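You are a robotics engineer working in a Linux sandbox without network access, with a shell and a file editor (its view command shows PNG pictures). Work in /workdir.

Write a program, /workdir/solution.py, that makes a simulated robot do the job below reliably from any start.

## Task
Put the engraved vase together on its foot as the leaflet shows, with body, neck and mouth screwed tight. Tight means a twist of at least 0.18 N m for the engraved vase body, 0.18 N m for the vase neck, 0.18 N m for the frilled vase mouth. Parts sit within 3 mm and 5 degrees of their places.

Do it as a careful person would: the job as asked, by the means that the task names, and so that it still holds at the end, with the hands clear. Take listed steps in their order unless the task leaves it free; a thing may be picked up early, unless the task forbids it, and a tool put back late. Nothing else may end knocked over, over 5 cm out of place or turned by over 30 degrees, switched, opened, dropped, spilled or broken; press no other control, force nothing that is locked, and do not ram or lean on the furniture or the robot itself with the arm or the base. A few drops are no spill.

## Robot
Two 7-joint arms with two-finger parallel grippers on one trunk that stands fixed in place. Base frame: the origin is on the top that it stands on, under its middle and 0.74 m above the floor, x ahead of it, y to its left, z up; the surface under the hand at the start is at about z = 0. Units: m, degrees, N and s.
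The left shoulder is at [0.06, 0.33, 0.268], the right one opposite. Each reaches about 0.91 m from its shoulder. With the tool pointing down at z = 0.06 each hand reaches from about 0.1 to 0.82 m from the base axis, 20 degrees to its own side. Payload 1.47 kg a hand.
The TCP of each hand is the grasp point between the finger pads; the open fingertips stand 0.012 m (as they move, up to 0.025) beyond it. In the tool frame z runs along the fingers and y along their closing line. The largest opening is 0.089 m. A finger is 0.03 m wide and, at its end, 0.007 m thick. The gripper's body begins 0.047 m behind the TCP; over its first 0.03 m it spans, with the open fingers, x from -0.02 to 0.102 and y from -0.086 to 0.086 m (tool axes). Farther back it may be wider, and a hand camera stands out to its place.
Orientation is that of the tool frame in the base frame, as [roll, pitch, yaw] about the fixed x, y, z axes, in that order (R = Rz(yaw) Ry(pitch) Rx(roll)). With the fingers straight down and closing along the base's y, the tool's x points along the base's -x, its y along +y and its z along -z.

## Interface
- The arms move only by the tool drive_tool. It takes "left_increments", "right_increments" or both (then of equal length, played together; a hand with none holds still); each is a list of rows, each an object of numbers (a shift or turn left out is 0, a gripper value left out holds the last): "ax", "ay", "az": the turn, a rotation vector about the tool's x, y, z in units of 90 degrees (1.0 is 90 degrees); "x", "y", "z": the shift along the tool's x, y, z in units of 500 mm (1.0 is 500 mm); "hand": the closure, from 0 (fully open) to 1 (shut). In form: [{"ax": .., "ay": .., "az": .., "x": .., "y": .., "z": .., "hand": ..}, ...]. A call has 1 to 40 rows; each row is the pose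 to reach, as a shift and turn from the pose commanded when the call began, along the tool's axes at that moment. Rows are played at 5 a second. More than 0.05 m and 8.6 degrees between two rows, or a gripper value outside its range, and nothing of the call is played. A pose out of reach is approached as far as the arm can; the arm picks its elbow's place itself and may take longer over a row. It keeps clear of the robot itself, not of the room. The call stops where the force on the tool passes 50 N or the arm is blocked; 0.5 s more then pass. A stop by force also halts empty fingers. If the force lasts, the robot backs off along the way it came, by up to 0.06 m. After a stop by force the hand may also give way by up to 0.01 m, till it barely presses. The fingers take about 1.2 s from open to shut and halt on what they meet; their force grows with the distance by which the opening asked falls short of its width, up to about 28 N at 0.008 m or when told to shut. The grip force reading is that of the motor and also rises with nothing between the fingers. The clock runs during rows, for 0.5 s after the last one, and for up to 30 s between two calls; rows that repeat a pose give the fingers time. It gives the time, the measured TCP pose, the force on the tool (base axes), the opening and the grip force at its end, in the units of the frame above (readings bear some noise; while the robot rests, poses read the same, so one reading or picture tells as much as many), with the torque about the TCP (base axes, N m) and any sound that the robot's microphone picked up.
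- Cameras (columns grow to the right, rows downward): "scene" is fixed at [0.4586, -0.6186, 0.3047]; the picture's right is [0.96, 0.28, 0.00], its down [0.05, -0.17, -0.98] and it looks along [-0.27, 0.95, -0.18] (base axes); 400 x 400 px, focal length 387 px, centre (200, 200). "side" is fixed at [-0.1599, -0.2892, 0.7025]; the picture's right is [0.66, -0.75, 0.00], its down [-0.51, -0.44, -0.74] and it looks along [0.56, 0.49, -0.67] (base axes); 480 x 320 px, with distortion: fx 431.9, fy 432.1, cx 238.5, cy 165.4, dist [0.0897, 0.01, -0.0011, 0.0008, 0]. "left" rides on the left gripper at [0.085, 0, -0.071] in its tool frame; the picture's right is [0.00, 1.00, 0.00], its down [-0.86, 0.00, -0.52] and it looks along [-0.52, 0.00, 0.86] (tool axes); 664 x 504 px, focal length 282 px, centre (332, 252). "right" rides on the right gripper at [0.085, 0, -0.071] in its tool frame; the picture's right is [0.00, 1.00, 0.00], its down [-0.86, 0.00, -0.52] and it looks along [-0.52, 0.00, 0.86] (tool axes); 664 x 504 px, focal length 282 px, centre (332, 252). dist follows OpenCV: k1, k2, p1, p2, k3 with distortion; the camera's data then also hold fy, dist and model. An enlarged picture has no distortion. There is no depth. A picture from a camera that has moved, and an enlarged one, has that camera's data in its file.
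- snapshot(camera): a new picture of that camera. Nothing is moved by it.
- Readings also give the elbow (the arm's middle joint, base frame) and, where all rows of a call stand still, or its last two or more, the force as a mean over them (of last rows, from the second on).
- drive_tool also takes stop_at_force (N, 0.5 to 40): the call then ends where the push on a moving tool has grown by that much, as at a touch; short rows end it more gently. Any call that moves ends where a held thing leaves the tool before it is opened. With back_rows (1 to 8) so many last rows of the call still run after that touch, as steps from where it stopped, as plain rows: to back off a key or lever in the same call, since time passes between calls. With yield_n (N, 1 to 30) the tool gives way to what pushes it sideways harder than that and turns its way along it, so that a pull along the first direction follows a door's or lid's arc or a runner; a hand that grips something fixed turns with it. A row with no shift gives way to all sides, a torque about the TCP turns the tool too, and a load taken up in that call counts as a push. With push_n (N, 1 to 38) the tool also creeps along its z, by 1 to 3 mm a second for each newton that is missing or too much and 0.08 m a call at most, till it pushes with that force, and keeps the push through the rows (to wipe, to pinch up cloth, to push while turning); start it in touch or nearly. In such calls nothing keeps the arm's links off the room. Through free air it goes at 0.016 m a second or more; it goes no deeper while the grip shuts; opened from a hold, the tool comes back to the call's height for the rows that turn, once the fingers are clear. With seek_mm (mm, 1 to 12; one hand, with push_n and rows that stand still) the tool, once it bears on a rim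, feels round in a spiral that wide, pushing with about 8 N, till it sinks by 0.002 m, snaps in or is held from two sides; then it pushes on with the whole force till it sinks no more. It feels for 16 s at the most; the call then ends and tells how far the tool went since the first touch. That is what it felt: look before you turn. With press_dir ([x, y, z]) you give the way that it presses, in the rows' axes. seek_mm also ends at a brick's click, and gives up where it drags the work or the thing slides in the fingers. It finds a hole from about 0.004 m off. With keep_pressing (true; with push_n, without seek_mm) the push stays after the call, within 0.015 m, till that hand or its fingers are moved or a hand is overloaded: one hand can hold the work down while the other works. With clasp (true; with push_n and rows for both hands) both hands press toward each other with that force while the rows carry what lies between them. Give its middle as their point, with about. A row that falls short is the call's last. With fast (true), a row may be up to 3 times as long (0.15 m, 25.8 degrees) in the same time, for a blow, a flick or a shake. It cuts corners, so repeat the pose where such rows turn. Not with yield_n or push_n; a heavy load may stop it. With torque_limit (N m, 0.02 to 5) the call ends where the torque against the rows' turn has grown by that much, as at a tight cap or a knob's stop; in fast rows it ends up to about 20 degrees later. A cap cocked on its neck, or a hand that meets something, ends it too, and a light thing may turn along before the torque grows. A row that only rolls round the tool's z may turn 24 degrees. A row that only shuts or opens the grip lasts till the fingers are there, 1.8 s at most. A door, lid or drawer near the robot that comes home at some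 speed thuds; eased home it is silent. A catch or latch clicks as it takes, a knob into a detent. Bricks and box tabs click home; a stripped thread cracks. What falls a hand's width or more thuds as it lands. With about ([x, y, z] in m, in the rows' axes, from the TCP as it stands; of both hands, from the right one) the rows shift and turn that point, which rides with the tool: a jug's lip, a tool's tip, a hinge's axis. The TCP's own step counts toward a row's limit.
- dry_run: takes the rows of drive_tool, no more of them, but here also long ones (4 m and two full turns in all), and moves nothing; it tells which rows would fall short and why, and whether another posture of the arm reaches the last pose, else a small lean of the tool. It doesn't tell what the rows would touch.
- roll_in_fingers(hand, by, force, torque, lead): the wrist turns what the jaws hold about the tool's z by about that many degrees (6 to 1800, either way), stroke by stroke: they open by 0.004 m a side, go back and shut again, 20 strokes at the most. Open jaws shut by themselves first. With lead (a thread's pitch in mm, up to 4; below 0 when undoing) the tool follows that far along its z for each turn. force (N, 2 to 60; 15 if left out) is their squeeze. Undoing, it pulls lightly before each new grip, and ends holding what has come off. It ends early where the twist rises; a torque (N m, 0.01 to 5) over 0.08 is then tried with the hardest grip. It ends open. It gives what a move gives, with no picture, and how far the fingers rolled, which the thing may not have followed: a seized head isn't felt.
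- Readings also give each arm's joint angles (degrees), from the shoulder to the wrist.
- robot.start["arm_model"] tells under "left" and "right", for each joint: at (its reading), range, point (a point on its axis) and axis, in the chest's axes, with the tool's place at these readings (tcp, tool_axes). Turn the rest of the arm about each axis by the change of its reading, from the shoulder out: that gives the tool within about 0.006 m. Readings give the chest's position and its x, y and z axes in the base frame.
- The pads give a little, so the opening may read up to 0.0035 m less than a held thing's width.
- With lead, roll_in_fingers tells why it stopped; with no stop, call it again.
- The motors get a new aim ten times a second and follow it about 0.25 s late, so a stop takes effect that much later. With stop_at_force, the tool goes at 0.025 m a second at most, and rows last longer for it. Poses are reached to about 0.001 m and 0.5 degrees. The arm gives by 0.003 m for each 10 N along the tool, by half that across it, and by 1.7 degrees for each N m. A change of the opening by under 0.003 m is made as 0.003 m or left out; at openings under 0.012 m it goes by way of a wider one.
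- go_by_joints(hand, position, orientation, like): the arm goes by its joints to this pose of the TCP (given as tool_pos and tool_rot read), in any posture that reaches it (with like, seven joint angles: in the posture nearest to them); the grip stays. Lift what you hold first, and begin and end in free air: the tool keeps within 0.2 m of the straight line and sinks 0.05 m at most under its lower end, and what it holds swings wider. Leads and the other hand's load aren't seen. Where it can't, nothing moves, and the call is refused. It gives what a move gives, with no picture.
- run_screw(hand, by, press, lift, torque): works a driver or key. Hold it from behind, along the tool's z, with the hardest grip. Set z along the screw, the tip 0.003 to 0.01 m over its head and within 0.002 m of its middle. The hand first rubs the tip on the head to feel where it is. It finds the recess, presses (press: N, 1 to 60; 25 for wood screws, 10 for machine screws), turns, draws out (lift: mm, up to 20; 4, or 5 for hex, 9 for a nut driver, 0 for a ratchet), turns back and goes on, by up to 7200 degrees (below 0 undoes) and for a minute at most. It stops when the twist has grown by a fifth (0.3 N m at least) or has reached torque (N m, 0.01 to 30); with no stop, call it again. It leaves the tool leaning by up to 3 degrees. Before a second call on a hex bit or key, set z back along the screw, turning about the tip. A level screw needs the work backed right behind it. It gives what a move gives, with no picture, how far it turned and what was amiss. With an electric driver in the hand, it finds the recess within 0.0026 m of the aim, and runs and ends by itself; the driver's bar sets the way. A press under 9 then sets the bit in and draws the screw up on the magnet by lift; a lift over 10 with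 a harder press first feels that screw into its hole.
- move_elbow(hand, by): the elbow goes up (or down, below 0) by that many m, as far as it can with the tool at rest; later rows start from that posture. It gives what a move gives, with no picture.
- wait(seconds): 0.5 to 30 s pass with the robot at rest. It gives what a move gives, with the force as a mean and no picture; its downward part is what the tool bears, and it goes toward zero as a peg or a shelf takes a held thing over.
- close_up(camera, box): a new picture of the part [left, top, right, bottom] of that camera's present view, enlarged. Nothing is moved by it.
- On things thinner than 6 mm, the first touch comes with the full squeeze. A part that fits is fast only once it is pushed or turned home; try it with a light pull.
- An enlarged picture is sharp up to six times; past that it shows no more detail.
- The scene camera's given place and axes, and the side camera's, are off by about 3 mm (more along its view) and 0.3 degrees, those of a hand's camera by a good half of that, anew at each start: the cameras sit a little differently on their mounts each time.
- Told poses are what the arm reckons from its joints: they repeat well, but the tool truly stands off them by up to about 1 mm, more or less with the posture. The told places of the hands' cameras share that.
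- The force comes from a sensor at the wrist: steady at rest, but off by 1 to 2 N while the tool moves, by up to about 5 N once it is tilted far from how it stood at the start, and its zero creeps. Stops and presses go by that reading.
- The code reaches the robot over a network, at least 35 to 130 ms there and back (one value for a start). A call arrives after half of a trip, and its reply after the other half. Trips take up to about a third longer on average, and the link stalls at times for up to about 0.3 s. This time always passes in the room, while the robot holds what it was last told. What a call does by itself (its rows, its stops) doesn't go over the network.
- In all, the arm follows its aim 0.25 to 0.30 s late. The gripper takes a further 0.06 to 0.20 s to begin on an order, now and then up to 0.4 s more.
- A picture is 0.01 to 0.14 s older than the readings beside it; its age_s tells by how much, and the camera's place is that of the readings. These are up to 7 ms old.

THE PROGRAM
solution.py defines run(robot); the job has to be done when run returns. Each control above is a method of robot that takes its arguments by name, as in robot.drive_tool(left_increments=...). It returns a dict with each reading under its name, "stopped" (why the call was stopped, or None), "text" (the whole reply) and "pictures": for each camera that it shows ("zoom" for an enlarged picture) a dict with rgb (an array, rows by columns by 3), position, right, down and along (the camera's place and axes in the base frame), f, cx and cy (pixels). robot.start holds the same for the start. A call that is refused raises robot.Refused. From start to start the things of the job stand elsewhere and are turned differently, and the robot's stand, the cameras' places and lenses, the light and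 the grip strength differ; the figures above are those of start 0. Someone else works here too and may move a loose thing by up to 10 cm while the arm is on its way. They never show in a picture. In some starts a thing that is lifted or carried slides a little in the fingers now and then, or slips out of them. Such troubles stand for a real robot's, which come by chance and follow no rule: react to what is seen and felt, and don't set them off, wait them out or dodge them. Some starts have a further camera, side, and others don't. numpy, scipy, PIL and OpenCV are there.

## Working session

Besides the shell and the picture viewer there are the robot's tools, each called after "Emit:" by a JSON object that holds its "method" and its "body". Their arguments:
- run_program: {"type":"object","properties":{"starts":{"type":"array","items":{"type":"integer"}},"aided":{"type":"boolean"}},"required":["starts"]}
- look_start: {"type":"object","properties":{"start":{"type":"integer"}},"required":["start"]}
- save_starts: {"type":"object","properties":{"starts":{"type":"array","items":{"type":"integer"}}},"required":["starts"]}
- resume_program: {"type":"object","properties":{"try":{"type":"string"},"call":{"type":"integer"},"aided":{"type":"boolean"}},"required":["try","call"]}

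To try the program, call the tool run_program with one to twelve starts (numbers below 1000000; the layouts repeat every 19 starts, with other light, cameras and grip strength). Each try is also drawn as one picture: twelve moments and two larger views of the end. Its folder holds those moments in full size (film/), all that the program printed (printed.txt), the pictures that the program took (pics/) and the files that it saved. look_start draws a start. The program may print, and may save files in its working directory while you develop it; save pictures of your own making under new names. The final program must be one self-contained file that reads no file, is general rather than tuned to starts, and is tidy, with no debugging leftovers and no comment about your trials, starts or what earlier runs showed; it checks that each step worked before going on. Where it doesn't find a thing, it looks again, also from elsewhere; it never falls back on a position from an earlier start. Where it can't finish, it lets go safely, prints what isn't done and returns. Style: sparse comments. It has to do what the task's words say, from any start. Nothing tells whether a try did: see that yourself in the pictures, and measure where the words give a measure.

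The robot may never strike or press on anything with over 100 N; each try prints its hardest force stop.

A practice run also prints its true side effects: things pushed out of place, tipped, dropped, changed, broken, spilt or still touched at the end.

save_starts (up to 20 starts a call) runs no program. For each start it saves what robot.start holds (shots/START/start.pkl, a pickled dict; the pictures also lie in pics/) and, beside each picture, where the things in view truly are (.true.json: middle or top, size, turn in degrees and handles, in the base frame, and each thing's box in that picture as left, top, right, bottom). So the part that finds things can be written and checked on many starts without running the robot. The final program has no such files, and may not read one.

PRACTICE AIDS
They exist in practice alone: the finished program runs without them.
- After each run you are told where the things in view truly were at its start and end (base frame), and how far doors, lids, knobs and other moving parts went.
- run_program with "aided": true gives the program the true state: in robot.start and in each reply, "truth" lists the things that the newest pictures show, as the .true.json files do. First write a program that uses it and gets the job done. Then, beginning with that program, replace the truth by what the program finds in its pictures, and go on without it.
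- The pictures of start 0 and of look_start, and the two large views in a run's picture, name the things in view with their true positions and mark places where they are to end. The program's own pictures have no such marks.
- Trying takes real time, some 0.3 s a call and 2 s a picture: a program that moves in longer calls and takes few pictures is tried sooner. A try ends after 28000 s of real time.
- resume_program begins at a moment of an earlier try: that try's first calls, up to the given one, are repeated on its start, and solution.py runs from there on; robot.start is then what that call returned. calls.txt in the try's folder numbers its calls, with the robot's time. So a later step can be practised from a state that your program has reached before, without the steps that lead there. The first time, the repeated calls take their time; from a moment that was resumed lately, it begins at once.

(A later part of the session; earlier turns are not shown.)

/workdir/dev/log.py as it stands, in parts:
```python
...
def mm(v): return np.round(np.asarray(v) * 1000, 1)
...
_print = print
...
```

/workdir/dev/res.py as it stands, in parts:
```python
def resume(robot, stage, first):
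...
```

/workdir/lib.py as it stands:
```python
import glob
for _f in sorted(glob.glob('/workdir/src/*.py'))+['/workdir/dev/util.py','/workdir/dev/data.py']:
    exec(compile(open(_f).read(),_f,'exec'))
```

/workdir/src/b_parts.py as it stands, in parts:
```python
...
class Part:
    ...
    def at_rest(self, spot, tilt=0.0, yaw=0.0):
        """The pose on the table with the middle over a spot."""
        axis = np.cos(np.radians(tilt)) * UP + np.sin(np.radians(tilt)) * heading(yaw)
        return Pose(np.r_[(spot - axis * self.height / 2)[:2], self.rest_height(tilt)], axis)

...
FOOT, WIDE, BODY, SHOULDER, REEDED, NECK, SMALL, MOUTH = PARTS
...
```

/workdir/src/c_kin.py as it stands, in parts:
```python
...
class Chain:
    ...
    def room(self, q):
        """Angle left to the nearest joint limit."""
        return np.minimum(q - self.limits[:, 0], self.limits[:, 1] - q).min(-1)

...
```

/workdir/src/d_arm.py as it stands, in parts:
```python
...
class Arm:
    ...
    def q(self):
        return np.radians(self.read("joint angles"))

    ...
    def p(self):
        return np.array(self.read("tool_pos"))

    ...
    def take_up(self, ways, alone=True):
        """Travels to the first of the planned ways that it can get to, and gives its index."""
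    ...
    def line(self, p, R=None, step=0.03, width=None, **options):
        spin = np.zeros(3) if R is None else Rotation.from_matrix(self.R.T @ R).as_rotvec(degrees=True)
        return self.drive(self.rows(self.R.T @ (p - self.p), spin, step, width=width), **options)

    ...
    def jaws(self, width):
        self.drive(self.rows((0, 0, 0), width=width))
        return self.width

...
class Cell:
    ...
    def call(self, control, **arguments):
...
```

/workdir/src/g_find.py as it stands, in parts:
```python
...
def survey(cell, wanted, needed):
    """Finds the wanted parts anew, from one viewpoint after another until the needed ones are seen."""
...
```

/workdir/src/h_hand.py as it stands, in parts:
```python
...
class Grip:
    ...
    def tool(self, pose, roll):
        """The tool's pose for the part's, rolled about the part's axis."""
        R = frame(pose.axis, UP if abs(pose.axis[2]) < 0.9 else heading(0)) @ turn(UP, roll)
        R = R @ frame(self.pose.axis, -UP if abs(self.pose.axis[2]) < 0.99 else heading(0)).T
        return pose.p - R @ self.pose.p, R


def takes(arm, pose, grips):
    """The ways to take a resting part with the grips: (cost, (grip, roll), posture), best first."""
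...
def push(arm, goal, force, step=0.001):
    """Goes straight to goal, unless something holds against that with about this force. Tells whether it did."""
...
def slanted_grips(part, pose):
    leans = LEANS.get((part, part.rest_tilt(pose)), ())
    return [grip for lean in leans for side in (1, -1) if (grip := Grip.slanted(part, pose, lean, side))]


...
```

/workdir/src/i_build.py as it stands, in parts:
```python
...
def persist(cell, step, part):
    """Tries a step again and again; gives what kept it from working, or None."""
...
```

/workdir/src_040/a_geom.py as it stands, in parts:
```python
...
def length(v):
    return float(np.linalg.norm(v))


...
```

```bash
cd /workdir && head -c 600 runs/042_start405/calls.txt; echo; awk '{print substr($0,1,170)}' runs/042_start405/calls.txt | sed -n 560,680p; ls runs/042_start405/pics | tail -60 | tr '\n' ' '; cat dev/res.py dev/log.py lg.sh
```

```text
1 2.4 s go_by_joints
2 4.8 s go_by_joints
3 5.9 s go_by_joints
4 10.2 s go_by_joints
5 10.2 s snapshot
6 10.8 s close_up
7 16.2 s close_up
8 18.8 s close_up
9 26.4 s close_up
10 31.7 s close_up
11 34.2 s close_up
12 36.7 s close_up
13 39.1 s close_up
14 41.5 s close_up
15 43.8 s close_up
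16 47.0 s drive_tool
17 49.3 s go_by_joints
18 49.4 s close_up
19 50.3 s drive_tool
20 51.0 s drive_tool
21 51.1 s close_up
22 52.9 s drive_tool
23 52.9 s close_up
24 54.7 s drive_tool
25 54.8 s close_up
26 56.1 s drive_tool
27 56.2 s close_up
28 58.0 s drive_tool
29 58.0 s close_up
30 59.8 s drive_tool
31 59.
560 783.0 s close_up
561 783.9 s drive_tool
562 787.1 s drive_tool
563 788.5 s drive_tool
564 789.2 s drive_tool
565 790.3 s drive_tool
566 791.7 s drive_tool
567 792.9 s drive_tool
568 794.5 s go_by_joints
569 796.1 s go_by_joints
570 798.6 s go_by_joints
571 801.0 s go_by_joints
572 802.7 s go_by_joints
573 805.3 s go_by_joints
574 807.8 s go_by_joints
575 807.8 s snapshot
576 808.0 s close_up
577 808.8 s close_up
578 809.6 s close_up
579 810.4 s close_up
580 813.7 s drive_tool
581 817.7 s go_by_joints
582 819.3 s go_by_joints
583 819.3 s close_up
584 820.4 s drive_tool
585 822.8 s drive_tool
586 823.6 s drive_tool
587 824.7 s drive_tool
588 826.9 s go_by_joints
589 828.9 s go_by_joints
590 830.8 s go_by_joints
591 830.8 s snapshot
592 831.0 s close_up
593 831.8 s close_up
594 832.8 s close_up
595 835.0 s drive_tool
596 838.5 s go_by_joints
597 840.4 s go_by_joints
598 841.5 s go_by_joints
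599 842.5 s go_by_joints
600 842.5 s close_up
601 843.5 s drive_tool
602 845.6 s drive_tool
603 846.4 s drive_tool
604 847.6 s drive_tool
605 849.2 s go_by_joints
606 850.3 s go_by_joints
607 852.2 s go_by_joints
608 854.3 s go_by_joints
609 856.0 s go_by_joints
610 857.7 s go_by_joints
611 860.2 s go_by_joints
612 860.2 s snapshot
613 860.4 s close_up
614 861.2 s close_up
615 862.0 s close_up
616 862.8 s close_up
617 865.1 s drive_tool
618 867.6 s go_by_joints
619 869.3 s go_by_joints
620 871.7 s go_by_joints
621 873.6 s go_by_joints
622 875.5 s go_by_joints
623 876.6 s go_by_joints
624 877.6 s go_by_joints
625 877.7 s close_up
626 878.6 s drive_tool
627 880.8 s drive_tool
628 881.5 s drive_tool
629 882.7 s drive_tool
630 884.0 s go_by_joints
631 885.1 s go_by_joints
632 886.7 s go_by_joints
633 889.1 s go_by_joints
634 889.1 s snapshot
635 889.2 s close_up
636 890.0 s close_up
637 890.8 s close_up
638 891.5 s close_up
639 892.4 s close_up
640 895.5 s drive_tool
641 897.6 s go_by_joints
642 899.2 s go_by_joints
643 900.3 s go_by_joints
644 901.2 s go_by_joints
645 901.3 s close_up
646 902.2 s drive_tool
647 902.3 s close_up
648 903.3 s drive_tool
649 905.4 s drive_tool
650 906.2 s drive_tool
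651 907.4 s drive_tool
652 909.0 s go_by_joints
653 910.1 s go_by_joints
654 911.7 s go_by_joints
655 914.0 s go_by_joints
656 916.0 s go_by_joints
657 916.1 s snapshot
658 916.2 s close_up
659 917.4 s close_up
660 918.7 s close_up
661 919.6 s close_up
662 920.5 s close_up
663 921.5 s close_up
664 924.7 s drive_tool
665 927.2 s go_by_joints
666 928.9 s go_by_joints
667 930.5 s go_by_joints
668 931.6 s go_by_joints
669 932.6 s go_by_joints
670 932.6 s close_up
671 933.6 s drive_tool
672 935.7 s drive_tool
673 936.5 s drive_tool
674 937.7 s drive_tool
675 939.0 s go_by_joints
676 940.2 s go_by_joints
677 942.3 s go_by_joints
678 944.4 s go_by_joints
679 944.4 s snapshot
680 944.7 s close_up
847_zoom.json 847_zoom.png 848_zoom.json 848_zoom.png 855_zoom.json 855_zoom.png 863_left.json 863_left.png 864_zoom.json 864_zoom.png 865_zoom.json 865_zoom.png 866_zoom.json 866_zoom.png 867_zoom.json 867_zoom.png 868_zoom.json 868_zoom.png 869_zoom.json 869_zoom.png 874_zoom.json 874_zoom.png 883_left.json 883_left.png 884_zoom.json 884_zoom.png 885_zoom.json 885_zoom.png 886_zoom.json 886_zoom.png 887_zoom.json 887_zoom.png 888_zoom.json 888_zoom.png 889_zoom.json 889_zoom.png 890_zoom.json 890_zoom.png 896_zoom.json 896_zoom.png 904_left.json 904_left.png 905_zoom.json 905_zoom.png 910_zoom.json 910_zoom.png 923_right.json 923_right.png 924_zoom.json 924_zoom.png 925_zoom.json 925_zoom.png 927_right.json 927_right.png 928_zoom.json 928_zoom.png 929_zoom.json 929_zoom.png 937_zoom.json 937_zoom.png def resume(robot, stage, first):
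    for h in HANDS: robot.start.setdefault("pictures", {})[h] = robot.snapshot(camera=h)["pictures"][h]
    cell = Cell(robot); T = {}
    for cam in ('scene', 'left', 'right'):
        for t in cell.call('snapshot', camera=cam)['truth']: T[t['name']] = t
    load_truth(cell, T.values()); _print({k: (v['centre'], v['tilt']) for k, v in T.items() if k == stage.name})
    for p in PARTS[1:PARTS.index(stage) + 1]: cell.room.poses.pop(p, None)
    cell.room.built_up_to(stage)
    if 'leaflet' not in T: cell.room.leaflet = (np.array([0.553, 0.279, 0]), heading(-6), 0.22)
    _S['cell'] = cell
    persist(cell, lambda c, _: [calibrate(a) for a in c.arms.values()], stage)
    return cell
import time, traceback
_L = open('log.txt', 'w'); _S = dict(cell=None, fits=[], n=0, depth=0, calls=0)
class _Stop(BaseException): pass
def log(*a):
    c = _S['cell']; print(f"{c.state['time'] if c else 0:7.1f} #{_S['calls']}", '  ' * _S['depth'], *a, file=_L, flush=True)
def mm(v): return np.round(np.asarray(v) * 1000, 1)
_call = Cell.call
def _logged(self, control, **k):
    _S['cell'] = self; _S['calls'] += 1
    if self.state['time'] > _S.get('limit', 1600): raise _Stop()
    try: r = _call(self, control, **k)
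    except Trouble as t:
        log('CALL', control, 'raised', t); raise
    h = k.get('hand') or next((x for x in HANDS if x + '_increments' in k), None)
    if h:
        a = self.arms[h]; o = {x: (np.round(y, 4).tolist()) for x, y in k.items() if 'increments' not in x and x not in ('hand', 'position', 'like', 'orientation', 'about')}
        rows = k.get(h + '_increments'); last = ''
        if rows: last = f"n{len(rows)} d={mm([rows[-1].get(x,0)/2 for x in 'xyz'])} az={rows[-1].get('az',0)*90:.1f}" + (f" w={(1-rows[-1]['hand'])*88.8:.0f}" if 'hand' in rows[-1] else '')
        extra = [l[:150] for l in r['text'].split('\n') if l and not l.startswith(('left_', 'right_', 'chest', 'time', 'left joints', 'right joints', 'stopped in row', 'truth'))]
        log('.', h[0], control[:5], last, o or '', '->', mm(a.p), a.read('tool_rot'), f"j7={a.wound:.0f} F={a.read('force')} T={a.read('wrist_torque')} w={a.width*1000:.1f} g={a.read('gripper_force')}", (r['stopped'] or '')[:90], extra or '')
        if extra and any(w in ' '.join(extra) for w in ('crack', 'thud')): print('SOUND', self.state['time'], extra)
    return r
Cell.call = _logged
_fit = fit
def fit(views, part, pose, prior, reach=0.002, screens=()):
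    r = _fit(views, part, pose, prior, reach, screens); _S['fits'].append((views, part, r[0], r[1], screens)); return r
def _truth(part):
    c = _S['cell']; name = FOOT.name if part.name == 'vase' else part.name
    t = [t for t in c.state.get('truth', []) if t['name'] == name]
    return (t[0]['centre'], t[0]['yaw'], t[0]['tilt']) if t else ''
def _desc(x):
    return x.name if hasattr(x, 'name') else f"({mm(x.p)} {np.round(x.axis,3)})" if isinstance(x, Pose) else '' if isinstance(x, (list, Cell, dict, View)) else '' if 'object at' in str(x) or 'function' in str(x) else str(x)[:60]
def _wrap(name, pictures=False):
    f = globals()[name]
    def g(*a, **k):
        if pictures: _S['fits'] = []
        else: log('>', name, *[_desc(x) for x in a])
        _S['depth'] += 1; r = None
        try:
            r = f(*a, **k); return r
        except Exception as e:
            if not getattr(e, 'seen', 0):
                e.seen = 1; log('!!', name, repr(e), '' if isinstance(e, Trouble) else traceback.format_exc())
            raise
        finally:
            _S['depth'] -= 1
            if pictures and _S['fits']:
                views, part, pose, score, scr = max(_S['fits'], key=lambda x: x[3]); _S['n'] += 1
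                log(f"[{_S['n']}]", name, part.name, _desc(pose), [round(x[3], 2) for x in _S['fits']], 'centre', mm(pose.at(part.height / 2)), 'true', _truth(part), 'in hand ' + _desc(a[0].in_hand) if name == 'look_in_hand' else '')
                ims = [overlay(v, [(part, pose, scr.get(v, ()) if isinstance(scr, dict) else scr)]) for v in views]
                cv2.imwrite(f"n{_S['n']:03d}.jpg", np.hstack(ims)[:, :, ::-1], [cv2.IMWRITE_JPEG_QUALITY, 80])
            elif name in ('screw_home',): log('<', name, r); print(a[1].name[-5:], 'twist', r and round(r, 2), end='; ')
            elif name == 'scan' and r is not None: log('<', {p.name[:10]: mm(q.at(p.height / 2))[:2].tolist() for p, q in r.items()}, np.round(_S['cell'].room.leaflet[0], 3))
            elif name == 'calibrate': log('<', mm(a[0].eye.mount[:3]), np.degrees(a[0].eye.mount[3:]).round(2))
    globals()[name] = g
for _n in 'hand_over survey scan calibrate pick put_down shift fetch site_foot lower_on_stud put_on tighten screw_home draw_tight recover lay_aside look_round'.split(): _wrap(_n)
for _n in 'look_at look_in_hand look_down hold_body'.split(): _wrap(_n, True)
_run = run
def run(robot):
    try: _run(robot)
    except _Stop: print('DEV LIMIT')
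    print('t', _S['cell'].state['time'])
_print = print
def print(*a, **k):
    if a and str(a[0]).startswith('Trouble: '): _print(f"{_S['cell'].state['time']:.0f}:" + a[0][9:].replace('the ', '').replace(' out of fingers', '').replace(' bead ring', '').replace('engraved vase ', '').replace('frilled vase ', '')[:70], end='; ')
    else: _print(*a, **k)
_cov = check_on_vase
def check_on_vase(arm, part, proud):
    try: return _cov(arm, part, proud)
    finally: log('YAWS', part.name, {t['name'].split()[-1][:4] if 'vase' in t['name'] else t['name'][:4]: (round(t['yaw']), round(t['centre'][2] * 1000, 1)) for t in arm.cell.state.get('truth', []) if t['name'] in (FOOT.name, BODY.name, NECK.name, MOUTH.name)})
#!/bin/bash
# lg.sh RUN : outline of a log ; lg.sh RUN from to : calls between sim times
f=/workdir/runs/$1/log.txt
if [ -z "$2" ]; then grep -v '^ *[0-9.]* #[0-9]* *\. ' $f | grep -v '> survey\|> scan\|> fetch\|> site\|< {\|> calib' | sed 's/   */ /g; s/ centre .* true/ true/; s/engraved vase //; s/ bead ring//;s/frilled vase //' | cut -c1-${W:-170}
else awk -v a=$2 -v b=$3 '$1>=a && $1<=b' $f | sed 's/   */ /g; s/stopped in row/STOP/; s/(left hand)//; s/(right hand)//; s/the force on the tool changed.*/force/; s/the torque grew.*/torque/; s/stop_at_force/saf/; s/torque_limit/tl/; s/ drive//; s/, /,/g' | cut -c1-${W:-220}; fi
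```

```bash
cd /workdir && ls runs/042_start405/pics | grep png | sort -n | awk -F_ '$1>570 && $1<700' | tr '\n' ' '; echo; ls runs/042_start417/pics | grep png | sort -n | awk -F_ '$1>560' | tr '\n' ' '; echo; awk '{print substr($0,1,170)}' runs/042_start417/calls.txt | sed -n 555,680p | awk '{printf "%s:%s:%s ", $1,$2,substr($4,1,3)}'; cat grid.py; cat runs/042_start405/pics/874_zoom.json
```

```text
572_zoom.png 574_zoom.png 580_zoom.png 586_zoom.png 590_zoom.png 592_zoom.png 593_zoom.png 602_zoom.png 604_zoom.png 612_zoom.png 615_zoom.png 630_left.png 631_zoom.png 632_zoom.png 633_zoom.png 634_zoom.png 638_zoom.png 647_left.png 648_zoom.png 649_zoom.png 650_zoom.png 656_zoom.png 668_right.png 669_zoom.png 670_zoom.png 671_zoom.png 672_zoom.png 682_zoom.png 691_left.png 692_zoom.png 693_zoom.png 694_zoom.png 695_zoom.png 696_zoom.png 
561_zoom.png 565_right.png 566_zoom.png 572_left.png 573_zoom.png 574_zoom.png 575_zoom.png 577_left.png 578_zoom.png 580_left.png 581_zoom.png 586_right.png 587_zoom.png 589_right.png 597_zoom.png 599_zoom.png 601_zoom.png 603_zoom.png 605_left.png 606_zoom.png 607_zoom.png 611_right.png 612_zoom.png 613_zoom.png 618_left.png 619_zoom.png 620_zoom.png 621_zoom.png 623_left.png 624_zoom.png 625_zoom.png 626_zoom.png 628_zoom.png 630_left.png 631_zoom.png 636_right.png 637_zoom.png 639_right.png 640_zoom.png 645_left.png 646_zoom.png 647_zoom.png 651_zoom.png 653_zoom.png 655_zoom.png 657_zoom.png 663_right.png 664_zoom.png 665_zoom.png 666_zoom.png 671_left.png 672_zoom.png 673_zoom.png 674_zoom.png 676_left.png 677_zoom.png 678_zoom.png 679_zoom.png 680_zoom.png 682_left.png 683_zoom.png 688_right.png 689_zoom.png 692_right.png 693_zoom.png 698_left.png 699_zoom.png 701_left.png 702_zoom.png 703_zoom.png 704_zoom.png 708_zoom.png 710_zoom.png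 712_zoom.png 714_zoom.png 716_left.png 717_zoom.png 718_zoom.png 719_zoom.png 720_zoom.png 722_left.png 723_zoom.png 724_zoom.png 725_zoom.png 726_zoom.png 728_left.png 729_zoom.png 730_zoom.png 736_right.png 737_zoom.png 739_right.png 740_zoom.png 745_left.png 746_zoom.png 750_zoom.png 752_zoom.png 754_left.png 755_zoom.png 756_zoom.png 757_zoom.png 758_zoom.png 759_zoom.png 763_zoom.png 765_zoom.png 767_left.png 768_zoom.png 773_zoom.png 775_zoom.png 780_right.png 781_zoom.png 788_zoom.png 790_zoom.png 795_right.png 796_zoom.png 803_zoom.png 805_zoom.png 807_left.png 808_zoom.png 813_zoom.png 815_zoom.png 817_left.png 821_zoom.png 823_zoom.png 828_right.png 829_zoom.png 830_zoom.png 837_zoom.png 839_zoom.png 841_left.png 842_zoom.png 843_zoom.png 844_zoom.png 848_zoom.png 850_zoom.png 853_left.png 854_zoom.png 855_zoom.png 856_zoom.png 857_zoom.png 858_zoom.png 862_zoom.png 864_zoom.png 866_left.png 870_zoom.png 872_zoom.png 877_right.png 878_zoom.png 885_zoom.png 887_zoom.png 
555:849.1:go_ 556:851.7:go_ 557:854.2:go_ 558:854.3:sna 559:854.5:clo 560:855.5:clo 561:858.1:go_ 562:859.9:go_ 563:862.4:go_ 564:864.9:go_ 565:865.0:sna 566:865.1:clo 567:866.1:clo 568:867.0:clo 569:869.9:go_ 570:870.0:sna 571:870.2:clo 572:871.5:clo 573:872.8:clo 574:874.0:clo 575:878.1:go_ 576:878.2:sna 577:878.4:clo 578:881.8:go_ 579:883.8:go_ 580:885.9:go_ 581:888.0:go_ 582:888.1:sna 583:888.3:clo 584:891.2:go_ 585:891.5:sna 586:891.7:clo 587:895.1:go_ 588:897.5:go_ 589:900.2:go_ 590:902.0:go_ 591:902.1:sna 592:902.3:clo 593:903.2:clo 594:904.9:dri 595:907.3:go_ 596:908.9:dri 597:909.0:clo 598:910.9:dri 599:911.0:clo 600:913.3:dri 601:913.4:clo 602:915.2:dri 603:915.3:clo 604:920.5:go_ 605:923.3:go_ 606:925.9:go_ 607:928.4:go_ 608:928.5:sna 609:928.7:clo 610:930.6:clo 611:932.5:clo 612:938.0:go_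 613:940.5:go_ 614:942.2:go_ 615:944.6:go_ 616:944.7:sna 617:944.9:clo 618:945.8:clo 619:946.6:clo 620:949.5:go_ 621:949.7:sna 622:949.9:clo 623:951.0:clo 624:952.2:clo 625:953.3:clo 626:956.7:go_ 627:956.8:sna 628:956.9:clo 629:959.7:go_ 630:962.3:go_ 631:965.2:go_ 632:967.3:go_ 633:967.4:sna 634:967.6:clo 635:970.5:go_ 636:970.6:sna 637:970.8:clo 638:974.1:go_ 639:976.6:go_ 640:978.5:go_ 641:980.5:go_ 642:980.6:sna 643:980.8:clo 644:982.5:go_ 645:982.5:sna 646:982.7:clo 647:983.7:clo 648:984.6:clo 649:987.0:dri 650:990.2:go_ 651:992.3:dri 652:992.4:clo 653:994.2:dri 654:994.3:clo 655:996.6:dri 656:996.7:clo 657:998.6:dri 658:998.7:clo 659:1004.6:go_ 660:1004.7:sna 661:1004.9:clo 662:1006.8:clo 663:1008.6:clo 664:1008.7:clo 665:1012.6:go_ 666:1012.7:sna 667:1012.9:clo 668:1013.8:clo 669:1014.9:clo 670:1015.8:clo 671:1019.2:go_ 672:1019.3:sna 673:1019.5:clo 674:1020.6:clo 675:1024.5:go_ 676:1026.4:go_ 677:1028.5:go_ 678:1030.6:go_ 679:1030.8:sna 680:1030.9:clo import sys,cv2,numpy as np
def grid(files,out,cols=2,rot=False,w=None):
    ims=[]
    for f in files:
        im=cv2.imread(f)
        if rot: im=im[::-1,::-1].copy()
        W=w or 664; H=int(W*504/664)
        s=min(W/im.shape[1],H/im.shape[0]); im=cv2.resize(im,None,fx=s,fy=s,interpolation=cv2.INTER_AREA)
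        c=np.zeros((H,W,3),np.uint8); c[:im.shape[0],:im.shape[1]]=im[:H,:W]
        cv2.putText(c,f.split('/')[-1][:-4],(3,14),0,0.5,(0,255,255),1); ims.append(c)
    while len(ims)%cols: ims.append(np.zeros_like(ims[0]))
    cv2.imwrite(out,np.vstack([np.hstack(ims[i:i+cols]) for i in range(0,len(ims),cols)]))
if __name__=='__main__':
    out,cols,w,rot=sys.argv[1],int(sys.argv[2]),int(sys.argv[3]),int(sys.argv[4]); grid(sys.argv[5:],out,cols,rot,w)
{"position": [-0.0434, 0.1476, 0.0811], "right": [-0.4065, 0.9136, 0.0009], "down": [0.2652, 0.1171, 0.9571], "along": [0.8743, 0.3893, -0.29], "f": 1074.8, "cx": 328.2, "cy": 288.3, "age_s": 0.075}
```

```bash
cd /workdir && P=runs/042_start405/pics && python grid.py v/c8_405.png 4 330 0 $P/602_zoom.png $P/604_zoom.png $P/612_zoom.png $P/615_zoom.png $P/630_left.png $P/638_zoom.png $P/656_zoom.png $P/682_zoom.png $P/668_right.png $P/874_zoom.png $P/910_zoom.png $P/937_zoom.png; P=runs/042_start417/pics && python grid.py v/c8_417.png 4 330 0 $P/561_zoom.png $P/565_right.png $P/572_left.png $P/577_left.png $P/580_left.png $P/581_zoom.png $P/597_zoom.png $P/605_left.png $P/745_left.png $P/746_zoom.png $P/750_zoom.png $P/754_left.png; ls runs/042_start417/pics | grep png | sort -n | awk -F_ '$1>530 && $1<562' | tr '\n' ' '
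```

```text
538_zoom.png 540_zoom.png 544_zoom.png 546_zoom.png 552_zoom.png 556_left.png 557_zoom.png 559_left.png 560_zoom.png 561_zoom.png 
```

View /workdir/v/c8_405.png

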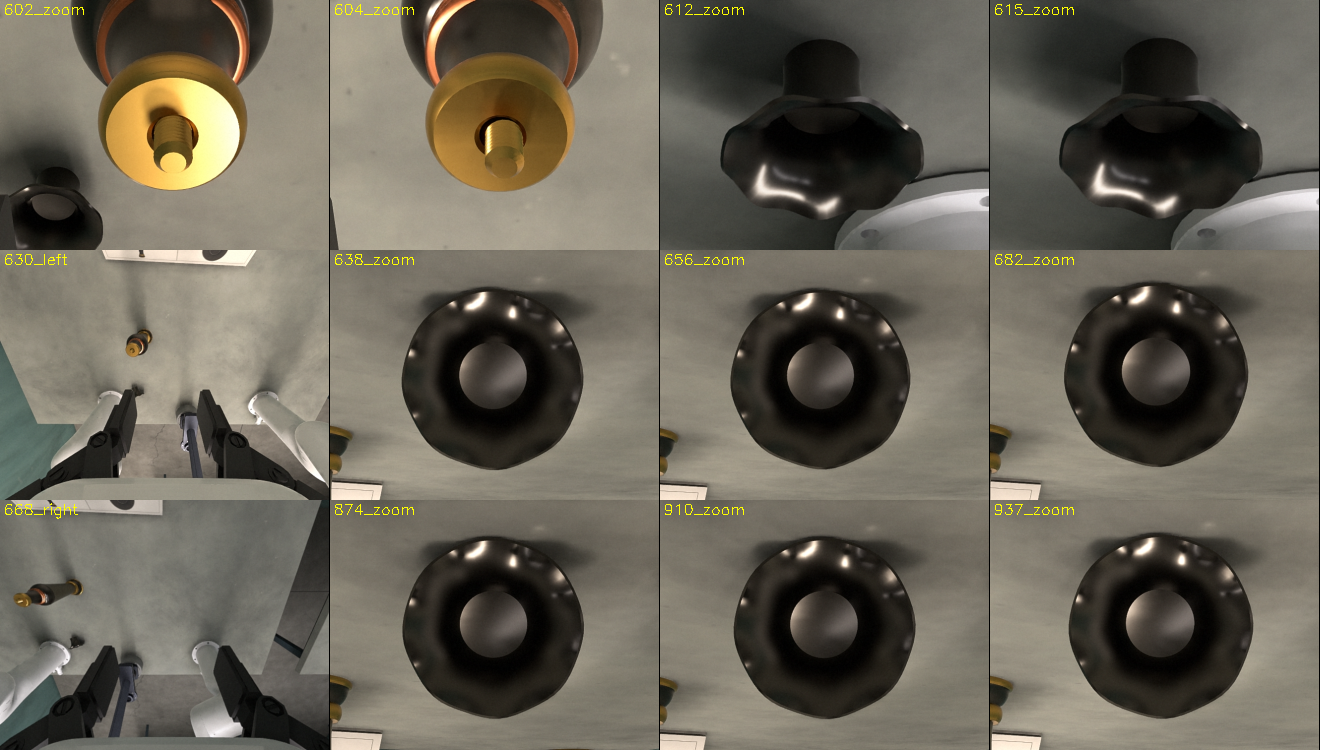

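View /workdir/v/c8_417.png

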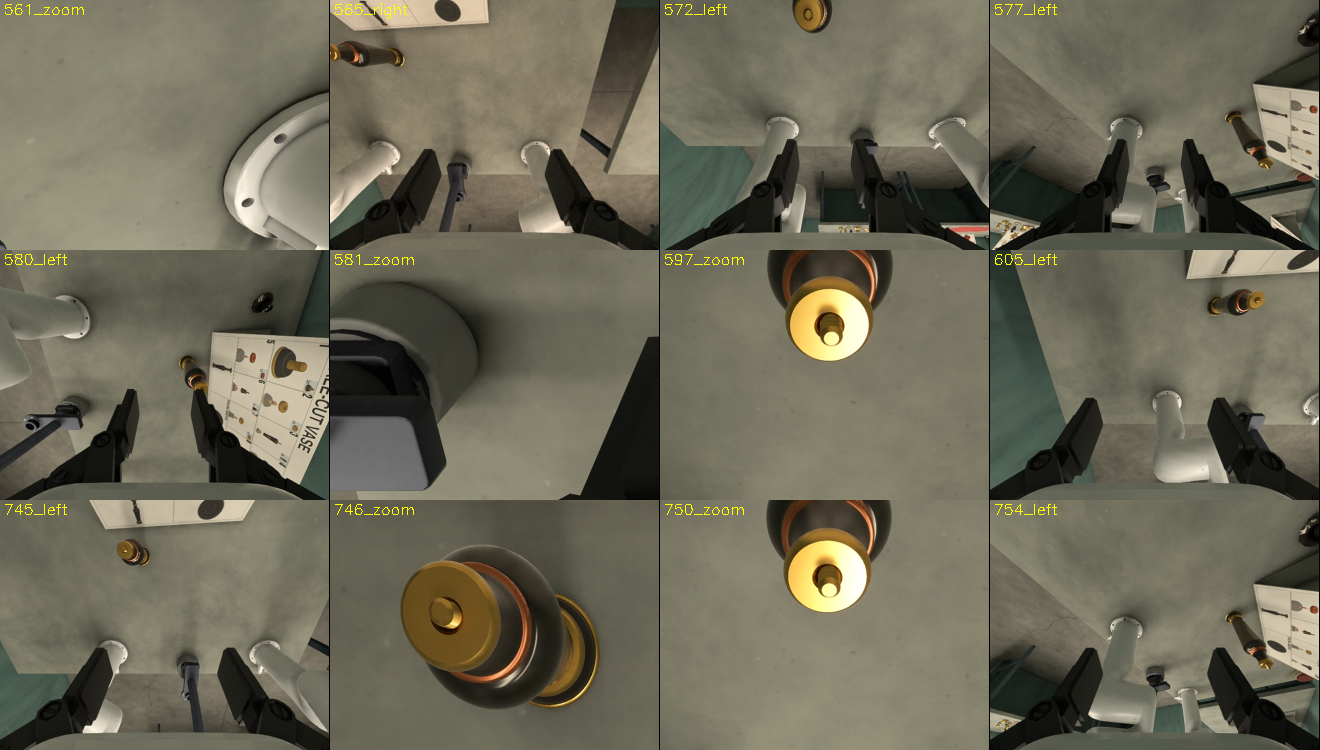

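```bash
cd /workdir && cp -r src src_042
cat dev/util.py | head -60; cat dev/e14.py; cat build.sh fk.sh; sed -n 1,200p dev/fake.py
```

```text
import pickle
np.set_printoptions(precision=4, suppress=True, linewidth=160)
BYNAME = {p.name: p for p in PARTS}
def true_pose(t):
    part = BYNAME[t['name']]
    tl = np.radians(t['tilt'])
    axis = np.cos(tl) * UP + np.sin(tl) * heading(t['yaw']) * (-1 if part is BODY else 1)
    return Pose(np.array(t['centre']) - axis * part.height / 2, axis)
def load_truth(cell, truth):
    for t in truth:
        if t['name'] in BYNAME:
            cell.room.poses[BYNAME[t['name']]] = true_pose(t)
        elif t['name'] == 'leaflet':
            back = heading(t['yaw'] + 90)
            cell.room.leaflet = (np.array(t['centre']) * [1, 1, 0] - 0.0965 * back, back, 0.21)
def proj(pic, P):
    d = np.asarray(P) - pic['position']; z = d @ pic['along']
    return np.stack([pic['cx'] + pic['f'] * (d @ pic['right']) / z, pic['cy'] + pic['f'] * (d @ pic['down']) / z], -1)
def dzoom(cell, cam, pic, P, size):
    H, W = pic['rgb'].shape[:2]
    u, v = proj(pic, P); half = max(H / 12, size * pic['f'] / ((P - pic['position']) @ pic['along'])); hw = half * W / H
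    u = np.clip(u, hw, W - hw); v = np.clip(v, half, H - half)
    return cell.call('close_up', camera=cam, box=[int(u - hw), int(v - half), int(u + hw), int(v + half)])['pictures']['zoom']
def overlay(view, items, size=None):
    im = (255 * (view.rgb / 255.) ** 0.75).astype('u1').copy()
    for part, pose, *scr in items:
        t = Trace(view, part, pose, scr[0] if scr else ())
        for (u, v), o in zip(t.pixels, t.outline):
            cv2.circle(im, (int(u * 16), int(v * 16)), 12 if t.scale > 2500 else 4, (0, 255, 255) if o else (255, 0, 255), -1, cv2.LINE_AA, 4)
    return im if size is None else cv2.resize(im, size, interpolation=cv2.INTER_AREA)
def sheet(ims, cols, name):
    ims = list(ims)
    while len(ims) % cols: ims.append(np.zeros_like(ims[0]))
    cv2.imwrite(name, np.vstack([np.hstack(ims[i:i + cols]) for i in range(0, len(ims), cols)])[:, :, ::-1])
def label(im, text):
    cv2.putText(im, text, (2, 12), 0, 0.42, (255, 255, 0), 1); return im
def hand_back(giver):
    """Passes a part that is held from below to the other hand, which takes it from above."""
    part, taker, stand_off = giver.held, giver.other, 0.18
    held, grip = Grip(part, giver.in_hand, giver.held_width), Grip.from_below(part)

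    def crosswise(pose, roll, beside):
        targets = [(*grip.tool(pose, roll + quarter), 0) for quarter in (90, -90)]
        ways = taker.plan(targets, stand_off, hand_balls(grip.opening), least=-0.02, beside=beside)
        return [(cost, targets[i][:2], q) for cost, i, q in ways]

    meetings = [(Pose((x, 0, 0.25), giver.base - taker.base + dip * UP), roll)
                for x in (0.28, 0.36) for dip in (0, 0.3) for roll in range(0, 360, 45)]
    ways = giver.plan([(*held.tool(*meeting), 0) for meeting in meetings])
    roll = meetings[giver.take_up([way for way in ways[:20] if crosswise(*meetings[way[1]], way[2])])][1]
    look_in_hand(giver)
    pose = giver.in_hand.out_of(giver.p, giver.R)
    taker.jaws(grip.opening)
    p, R = taker.take_up(crosswise(pose, roll, giver.q), alone=False)
    taker.way_out = grip.opening, stand_off
    taker.line(p - 0.06 * R[:, 2], R)
    push(taker, p, 4, 0.004)
    if length(taker.p - p) > 0.003 or not -0.006 < taker.jaws(grip.width - 0.012) - grip.width < 0.008:
        raise Trouble(f"the {part.name} could not be handed over")
    taker.held, taker.in_hand, taker.held_width = part, pose.into(taker.p, taker.R), taker.width
    giver.held, giver.way_out = None, (held.opening, HOVER)
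    giver.back_out()
    taker.back_out()
    look_in_hand(taker)


def flip(cell, part):
    arms = {a: 0 for a in cell.arms.values()}
    arm = fetch(cell, part, arms)
    hand_back(arm)
    spots = free_spots(cell, part, arm.other.p, [[arm.other]])
    put_down(arm.other, [(part.at_rest(s, 180), roll, c) for s, c in spots for roll in range(0, 360, 30)])
def lay(cell, part):
    pose = cell.room.poses[part]
    spots = free_spots(cell, part, pose.p, [list(cell.arms.values())])
    rests = [(part.at_rest(s, 66.9, yaw), c + cell.random.random() * 3) for s, c in spots for yaw in range(0, 360, 30)]
    grips = [g for lean in (40, 55) for side in (1, -1) if (g := Grip.slanted(part, part.at_rest(pose.p, 66.9), lean, side))]
    assert carry(cell, part, grips, lambda roll: [(at, 0, c) for at, c in rests])
def again(cell, part):
    for a in cell.arms.values(): a.retire()
    t = [(x['centre'], x['tilt']) for cam in ('scene',) for x in cell.call('snapshot', camera=cam)['truth'] if x['name'] == part.name]
    cell.room.poses.pop(part)
    found = survey(cell, [part], [part])
    _print(part.name, 'true', t, 'found', part in found and (found[part].at(part.height / 2).round(3), part.rest_tilt(found[part])))
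    if part not in found: return
    def step(cell, part):
        arm = fetch(cell, part, {a: 0 for a in cell.arms.values()}); lay_aside(arm)
    _print(' ->', persist(cell, step, part), cell.state['time'])
def run(robot):
    cell = Cell(robot); _S['cell'] = cell
    persist(cell, look_round, FOOT)
    for f, part in ((flip, SHOULDER), (flip, MOUTH)):
        for k in range(4):
            cell.failures = 2 * k
            try: f(cell, part); break
            except (Trouble, AssertionError) as t:
                _print('setup failed', part.name, t); let_go(cell); survey(cell, [part], [part])
        again(cell, part)
#!/bin/bash
# usage: build.sh [dev tail files]
cd /workdir; cat src/*.py "$@" > solution.py; python3 -c "import ast;ast.parse(open('solution.py').read())"
#!/bin/bash
# fk.sh mode first last
cd /workdir; export OMP_NUM_THREADS=1 OPENBLAS_NUM_THREADS=1
timeout ${T:-560} python3 dev/fake.py $1 $2 $3 2 > /tmp/f0.txt 2>&1 & timeout ${T:-560} python3 dev/fake.py $1 $(($2+1)) $3 2 > /tmp/f1.txt 2>&1; wait; cat /tmp/f0.txt /tmp/f1.txt | cut -c1-420
"""Kinematic stand-in: checks planning only. usage: fake.py mode first last [step]"""
import sys,time,linecache,traceback; sys.path.insert(0,'/workdir')
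import lib
from lib import *
G=Cell.call.__globals__
class Fake:
    class Refused(Exception): pass
    def __init__(s,n):
        s.start=pickle.load(open(f'/workdir/shots/{n}/start.pkl','rb')); s.t=0; s.warn=[]; s.moves=0; s.joint=0
    def set(s,h,q,w=None):
        a=s.cell.arms[h]; p,R=(v[0] for v in a.chain.forward(q)[:2])
        r={f'{h}_joint angles':np.degrees(q).tolist(),f'{h}_tool_pos':p.tolist(),f'{h}_tool_rot':Rotation.from_matrix(R).as_euler('xyz',degrees=True).tolist(),'stopped':None}
        if w is not None: r[f'{h}_grip_width']=w
        return r
    def go_by_joints(s,hand,position,orientation,like):
        a=s.cell.arms[hand]; s.moves+=1; s.joint+=np.abs(a.q-np.radians(like)).max()
        return s.set(hand,np.radians(like))
    def wait(s,seconds): return {'stopped':None}
    def drive_tool(s,left_increments=None,right_increments=None,about=(0,0,0),**k):
        h='left' if left_increments else 'right'; rows=left_increments or right_increments
        a=s.cell.arms[h]; p0,R0,q=a.p,a.R,a.q; w=None; lp,lR=p0,R0; about=np.array(about)
        for r in rows:
            D=Rotation.from_rotvec(np.radians(90*np.array([r['ax'],r['ay'],r['az']]))).as_matrix()
            R=R0@D; p=p0+R0@(0.5*np.array([r['x'],r['y'],r['z']])+about-D@about)
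            v=Rotation.from_matrix(lR.T@R).as_rotvec(degrees=True)
            if length(p-lp)>0.05 or length(v)>(24 if length(v[:2])<1e-6 else 8.6): s.note('row too long'); raise s.Refused('row')
            lp,lR=p,R
            if length(v[:2])<2: q=q+np.r_[np.zeros(6),a.chain.roll_sense*np.radians(v[2])]
            q2,ok=a.chain.solve(p,R,q,30)
            if not ok[0] or np.abs(q2[0]-q).max()>0.8: s.note(f'ik {h} {np.degrees(q2[0]).round()}')
            q=q2[0]
            if 'hand' in r: w=(1-r['hand'])*FULL
        gap=a.clearance(q,hand_balls(a.width if w is None else w),list(s.cell.room.poses),False)[0]
        if gap<-0.001: s.note(f'gap {gap:.3f}')
        return s.set(h,q,w)
    def note(s,t):
        w=[f.name for f in traceback.extract_stack() if f.name in 'pick put_down calibrate hand_over lower_on_stud hold_body take_hold screw_home start_thread look_down back_out lay_aside'.split()]
        t='/'.join(w)+':'+t
        if not any(x.split(':')[0]==t.split(':')[0] for x in s.warn): s.warn.append(t)
_jaws=Arm.jaws
def jaws(self,width):
    f=sys._getframe(1); line=linecache.getline(f.f_code.co_filename,f.f_lineno)
    if '- 0.012' in line: width+=0.012
    if '0.035' in line: width=0.052
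    return _jaws(self,width)
Arm.jaws=jaws
Eye.at=Eye.close=Eye.whole=lambda *a,**k:None
def _cal(self,*a): self.calibrated=True
Eye.calibrate=_cal
G['look_at']=lambda arm,part: arm.cell.room.poses[part]
G['look_in_hand']=lambda arm: None
def look_down(arm,shape,pose,e):
    arm.wind(-20); arm.wind(-STROKE); return pose,1.0
G['look_down']=look_down
class Sw:
    def __init__(s,*a):pass
    def slide(s,part,pose,*a): return pose,1
G['Sweep']=Sw; G['fit']=lambda v,part,pose,*a:(pose,1.0)
G['bear_down']=lambda *a:None; G['draw_tight']=lambda *a:0.35; G['steady']=lambda a:True
G['find_leaflet']=lambda v:(0,None)
G['scan']=lambda arm,view,wanted:{p:(arm.cell.room.poses.get(p) or arm.cell.robot.true[p]) for p in wanted if p in arm.cell.robot.true}
_push=G['push']
def push(arm,goal,force,step=0.001):
    if sys._getframe(1).f_code.co_name=='lower_on_stud':
        goal=goal+(0.008+0.004*(arm.held in PITCH))*UP
    if sys._getframe(1).f_code.co_name=='put_down' and step<0.001: goal=goal+0.004*UP
    return _push(arm,goal,force,step)
G['push']=push
_shift=G['shift']
def shift(cell,part,spots):
    cell.robot.shifts.append(part.name.split()[-1 if 'vase' in part.name else 0]); return _shift(cell,part,spots)
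G['shift']=shift
def trial(n,mode,seed=0):
    rb=Fake(n); rb.shifts=[]; out=[]; rng=np.random.default_rng(seed*100+n)
    class C(Cell):
        def __init__(s,r):
            Cell.__init__(s,r); r.cell=s
            for a in s.arms.values(): s.state.update(r.set(a.name,a.q))
            load_truth(s,truth_of(n).values())
            def place(part,tilt,far):
                for _ in range(200):
                    old=s.room.poses[part]; c=old.at(part.height/2)+far*heading(rng.uniform(0,360))
                    new=part.at_rest(c,part.rest_tilt(old) if tilt is None else tilt,bearing(old.axis) if tilt is None else rng.uniform(0,360))
                    b=part.balls(new)[:,:3]
                    if s.room.distance(b,[part]).min()>0.02 and min(np.linalg.norm((b-a.base)[:,:2],axis=1).min() for a in s.arms.values())>0.09 and b[:,0].min()>0.03:
                        s.room.poses[part]=new; out.append(f'{part.name}@{c[:2].round(2)}/{tilt}'); return
            if 'm' in mode: place(PARTS[rng.integers(8)],None,0.095)
            if 'd' in mode:
                part,tilt=[(MOUTH,66.9),(MOUTH,180),(SHOULDER,180),(BODY,84.7),(NECK,99.9)][rng.integers(5)]
                place(part,tilt,rng.uniform(0,0.12))
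            r.true=dict(s.room.poses); s.room.poses={}
    G['Cell']=C; G['print']=lambda *a:out.append(str(a[0]).replace('Trouble: ','')[:60]+(''.join('/'+f.name for f in traceback.extract_tb(sys.exc_info()[2])[1:]) if sys.exc_info()[2] else ''))
    t=time.time()
    try: G['run'](rb)
    except Exception: out.append(traceback.format_exc()[-400:])
    G['Cell']=Cell
    o=[]; [o.append(x) for x in out if x not in o]
    print(n,seed,f'{time.time()-t:.0f}s moves {rb.moves} {rb.joint:.0f}',rb.shifts,'|'.join(o).replace('The vase is together and tight.','OK'),len(out),rb.warn or '',flush=True)
if __name__=='__main__':
    for k in range(*map(int,sys.argv[2:])): trial(k%19,sys.argv[1],k//19)
```

```bash
cd /workdir && cat > dev/e15.py <<'E'
def run(robot):
    cell = resume(robot, SMALL, None)
    _S['limit'] = cell.state['time'] + 90
    _print({p.name: (mm(q.p), q.axis) for p, q in cell.room.poses.items()}, cell.room.leaflet)
    try:
        cell.room.poses.pop(MOUTH, None); survey(cell, [MOUTH], [MOUTH])
        persist(cell, put_on, MOUTH)
    except _Stop: pass
E
./build.sh dev/util.py dev/log.py dev/res.py dev/e15.py
```

```text
(no output)
```

Emit:
{"method": "resume_program", "body": {"try": "042_start405", "call": 579, "aided": true}}

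```text
start 405: the program ran to its end; ended at 958 s after 98 calls; force stops 0; side effects: sv mouth is still touched; picture: runs/043_start405/film.png
truly, at the start (base frame, m): vase foot middle [0.338, 0.171, 0.019], turned -10.0 degrees; wide bead ring middle [0.325, -0.079, 0.006], turned -51.0 degrees; vase shoulder middle [0.217, 0.047, 0.013], turned 103.0 degrees; reeded bead ring middle [0.395, 0.03, 0.005], turned 69.0 degrees; small bead ring middle [0.212, -0.164, 0.006], turned -45.0 degrees; engraved vase body middle [0.136, 0.15, 0.025], turned 110.0 degrees; vase neck middle [0.509, 0.152, 0.013], turned -4.0 degrees; frilled vase mouth middle [0.18, 0.261, 0.02], turned 118.0 degrees; leaflet middle [0.656, 0.065, 0.133], turned -92.0 degrees
truly, at the end (base frame, m): vase foot middle [0.341, 0.176, 0.019], turned -77.0 degrees; wide bead ring middle [0.341, 0.177, 0.022], turned 49.0 degrees; vase shoulder middle [0.341, 0.176, 0.15], turned 147.0 degrees; reeded bead ring middle [0.341, 0.176, 0.167], turned 174.0 degrees; small bead ring middle [0.34, 0.175, 0.204], turned 67.0 degrees; engraved vase body middle [0.341, 0.176, 0.105], turned 123.0 degrees; vase neck middle [0.341, 0.176, 0.196], turned 108.0 degrees; frilled vase mouth middle [0.34, 0.176, 0.232], turned -105.0 degrees; leaflet middle [0.656, 0.065, 0.133], turned -92.0 degrees
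{'small bead ring': ([0.341, 0.176, 0.203], 0)}
{'frilled vase mouth': (array([242.7, 254.5,  12.2]), array([-0.2845,  0.8755,  0.3907])), 'vase': (array([341., 177.,   0.]), array([0., 0., 1.]))} (array([0.553, 0.279, 0.   ]), array([ 0.9945, -0.1045,  0.    ]), 0.22)
```

```bash
cd /workdir && cat > dev/e15.py <<'E'
def run(robot):
    cell = resume(robot, SMALL, None)
    room = cell.room
    pose = MOUTH.at_rest(np.array([0.125, 0.22, 0]), 66.9, -156)
    room.poses[SHOULDER] = room.poses[MOUTH]
    room.poses[MOUTH] = pose
    for grip in slanted_grips(MOUTH, pose):
        for arm in cell.arms.values():
            ways = takes(arm, pose, [grip])
            _print(arm.name, grip.pose.axis, round(grip.cost, 2), [(round(c, 2), np.degrees(q).round()) for c, _, q in ways[:3]])
            if not ways: continue
            arm.jaws(grip.opening)
            try: _, roll = arm.take_up(ways)
            except Trouble as t: _print(t); continue
            p, R = grip.tool(pose, roll)
            arm.line(p - 0.05 * R[:, 2], R, width=grip.opening)
            push(arm, p, 5, 0.004)
            _print('  short', mm(p - arm.p), mm(p), R.round(2).tolist(), cell.state['text'][-300:] if length(p - arm.p) > .003 else '')
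            for c in ('scene', 'side'):
                try: cell.call('snapshot', camera=c)
                except Trouble: pass
            arm.line(p - 0.07 * R[:, 2], R)
E
./build.sh dev/util.py dev/log.py dev/res.py dev/e15.py
```

```text
(no output)
```

Emit:
{"method": "resume_program", "body": {"try": "042_start405", "call": 579, "aided": true}}

```text
start 405: the program ran to its end; ended at 946 s after 91 calls; force stops 0; side effects: none; picture: runs/044_start405/film.png
truly, at the start (base frame, m): vase foot middle [0.338, 0.171, 0.019], turned -10.0 degrees; wide bead ring middle [0.325, -0.079, 0.006], turned -51.0 degrees; vase shoulder middle [0.217, 0.047, 0.013], turned 103.0 degrees; reeded bead ring middle [0.395, 0.03, 0.005], turned 69.0 degrees; small bead ring middle [0.212, -0.164, 0.006], turned -45.0 degrees; engraved vase body middle [0.136, 0.15, 0.025], turned 110.0 degrees; vase neck middle [0.509, 0.152, 0.013], turned -4.0 degrees; frilled vase mouth middle [0.18, 0.261, 0.02], turned 118.0 degrees; leaflet middle [0.656, 0.065, 0.133], turned -92.0 degrees
truly, at the end (base frame, m): vase foot middle [0.341, 0.177, 0.019], turned -76.0 degrees; wide bead ring middle [0.341, 0.177, 0.022], turned 50.0 degrees; vase shoulder middle [0.341, 0.177, 0.149], turned 147.0 degrees; reeded bead ring middle [0.341, 0.177, 0.166], turned 175.0 degrees; small bead ring middle [0.341, 0.176, 0.203], turned 67.0 degrees; engraved vase body middle [0.341, 0.177, 0.105], turned 124.0 degrees; vase neck middle [0.341, 0.177, 0.195], turned 109.0 degrees; frilled vase mouth middle [0.237, 0.272, 0.02], turned 108.0 degrees
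{'small bead ring': ([0.341, 0.176, 0.203], 0)}
832:left camera's seat could not be measured; left [ 0.4226  0.     -0.9063] 0.25 [(np.float64(2.33), array([116., -22.,   9., 168., -19.,  71., -20.])), (np.float64(2.57), array([155., -25., -33., 167., -32.,  78.,  -8.])), (np.float64(3.11), array([ 89., -27.,  39., 169.,  -7.,  68., -31.]))]
  short [ 14.9   6.6 -18.3] [103.4 210.4  33.8] [[-0.68, -0.41, 0.61], [-0.3, 0.91, 0.27], [-0.67, 0.0, -0.74]] : 0.0888
right_gripper_force: 0.1
right_joint angles: [-57.5, -12.0, -2.3, 128.0, -0.6, 62.2, 0.7]
right_elbow: [0.053, -0.323, 0.566]
left joints allow a turn about the tool's z of: [0.0, -140.0]
chest position: [-0.0001, -0.0, 0.2679]
chest axes: [[1.0, 0.0, 0.0], [0.0, 1.0, 0.0], [0.0, 0.0, 1.0]]
right [ 0.4226  0.     -0.9063] 0.25 []
left [-0.4226  0.     -0.9063] 0.25 [(np.float64(2.92), array([113., -22.,  12., 168., -18.,  71., 159.])), (np.float64(3.26), array([ 87., -28.,  42., 169.,  -6.,  68., 147.])), (np.float64(3.46), array([ 74., -36.,  58., 169.,   5.,  68., 137.]))]
  short [ 15.9   6.6 -19. ] [103.4 210.4  33.8] [[0.68, 0.41, 0.61], [0.3, -0.91, 0.27], [0.67, -0.0, -0.74]] h: 0.0888
right_gripper_force: 0.1
right_joint angles: [-57.4, -12.0, -2.3, 128.0, -0.6, 62.2, 0.7]
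right_elbow: [0.053, -0.323, 0.566]
left joints allow a turn about the tool's z of: [0.0, -20.0]
chest position: [-0.0001, -0.0, 0.2679]
chest axes: [[1.0, 0.0, 0.0], [0.0, 1.0, 0.0], [0.0, 0.0, 1.0]]
right [-0.4226  0.     -0.9063] 0.25 []
left [ 0.6428  0.     -0.766 ] 0.4 []
right [ 0.6428  0.     -0.766 ] 0.4 []
left [-0.6428  0.     -0.766 ] 0.4 []
right [-0.6428  0.     -0.766 ] 0.4 []
left [ 0.8192  0.     -0.5736] 0.55 []
right [ 0.8192  0.     -0.5736] 0.55 []
left [-0.8192  0.     -0.5736] 0.55 []
right [-0.8192  0.     -0.5736] 0.55 []
```

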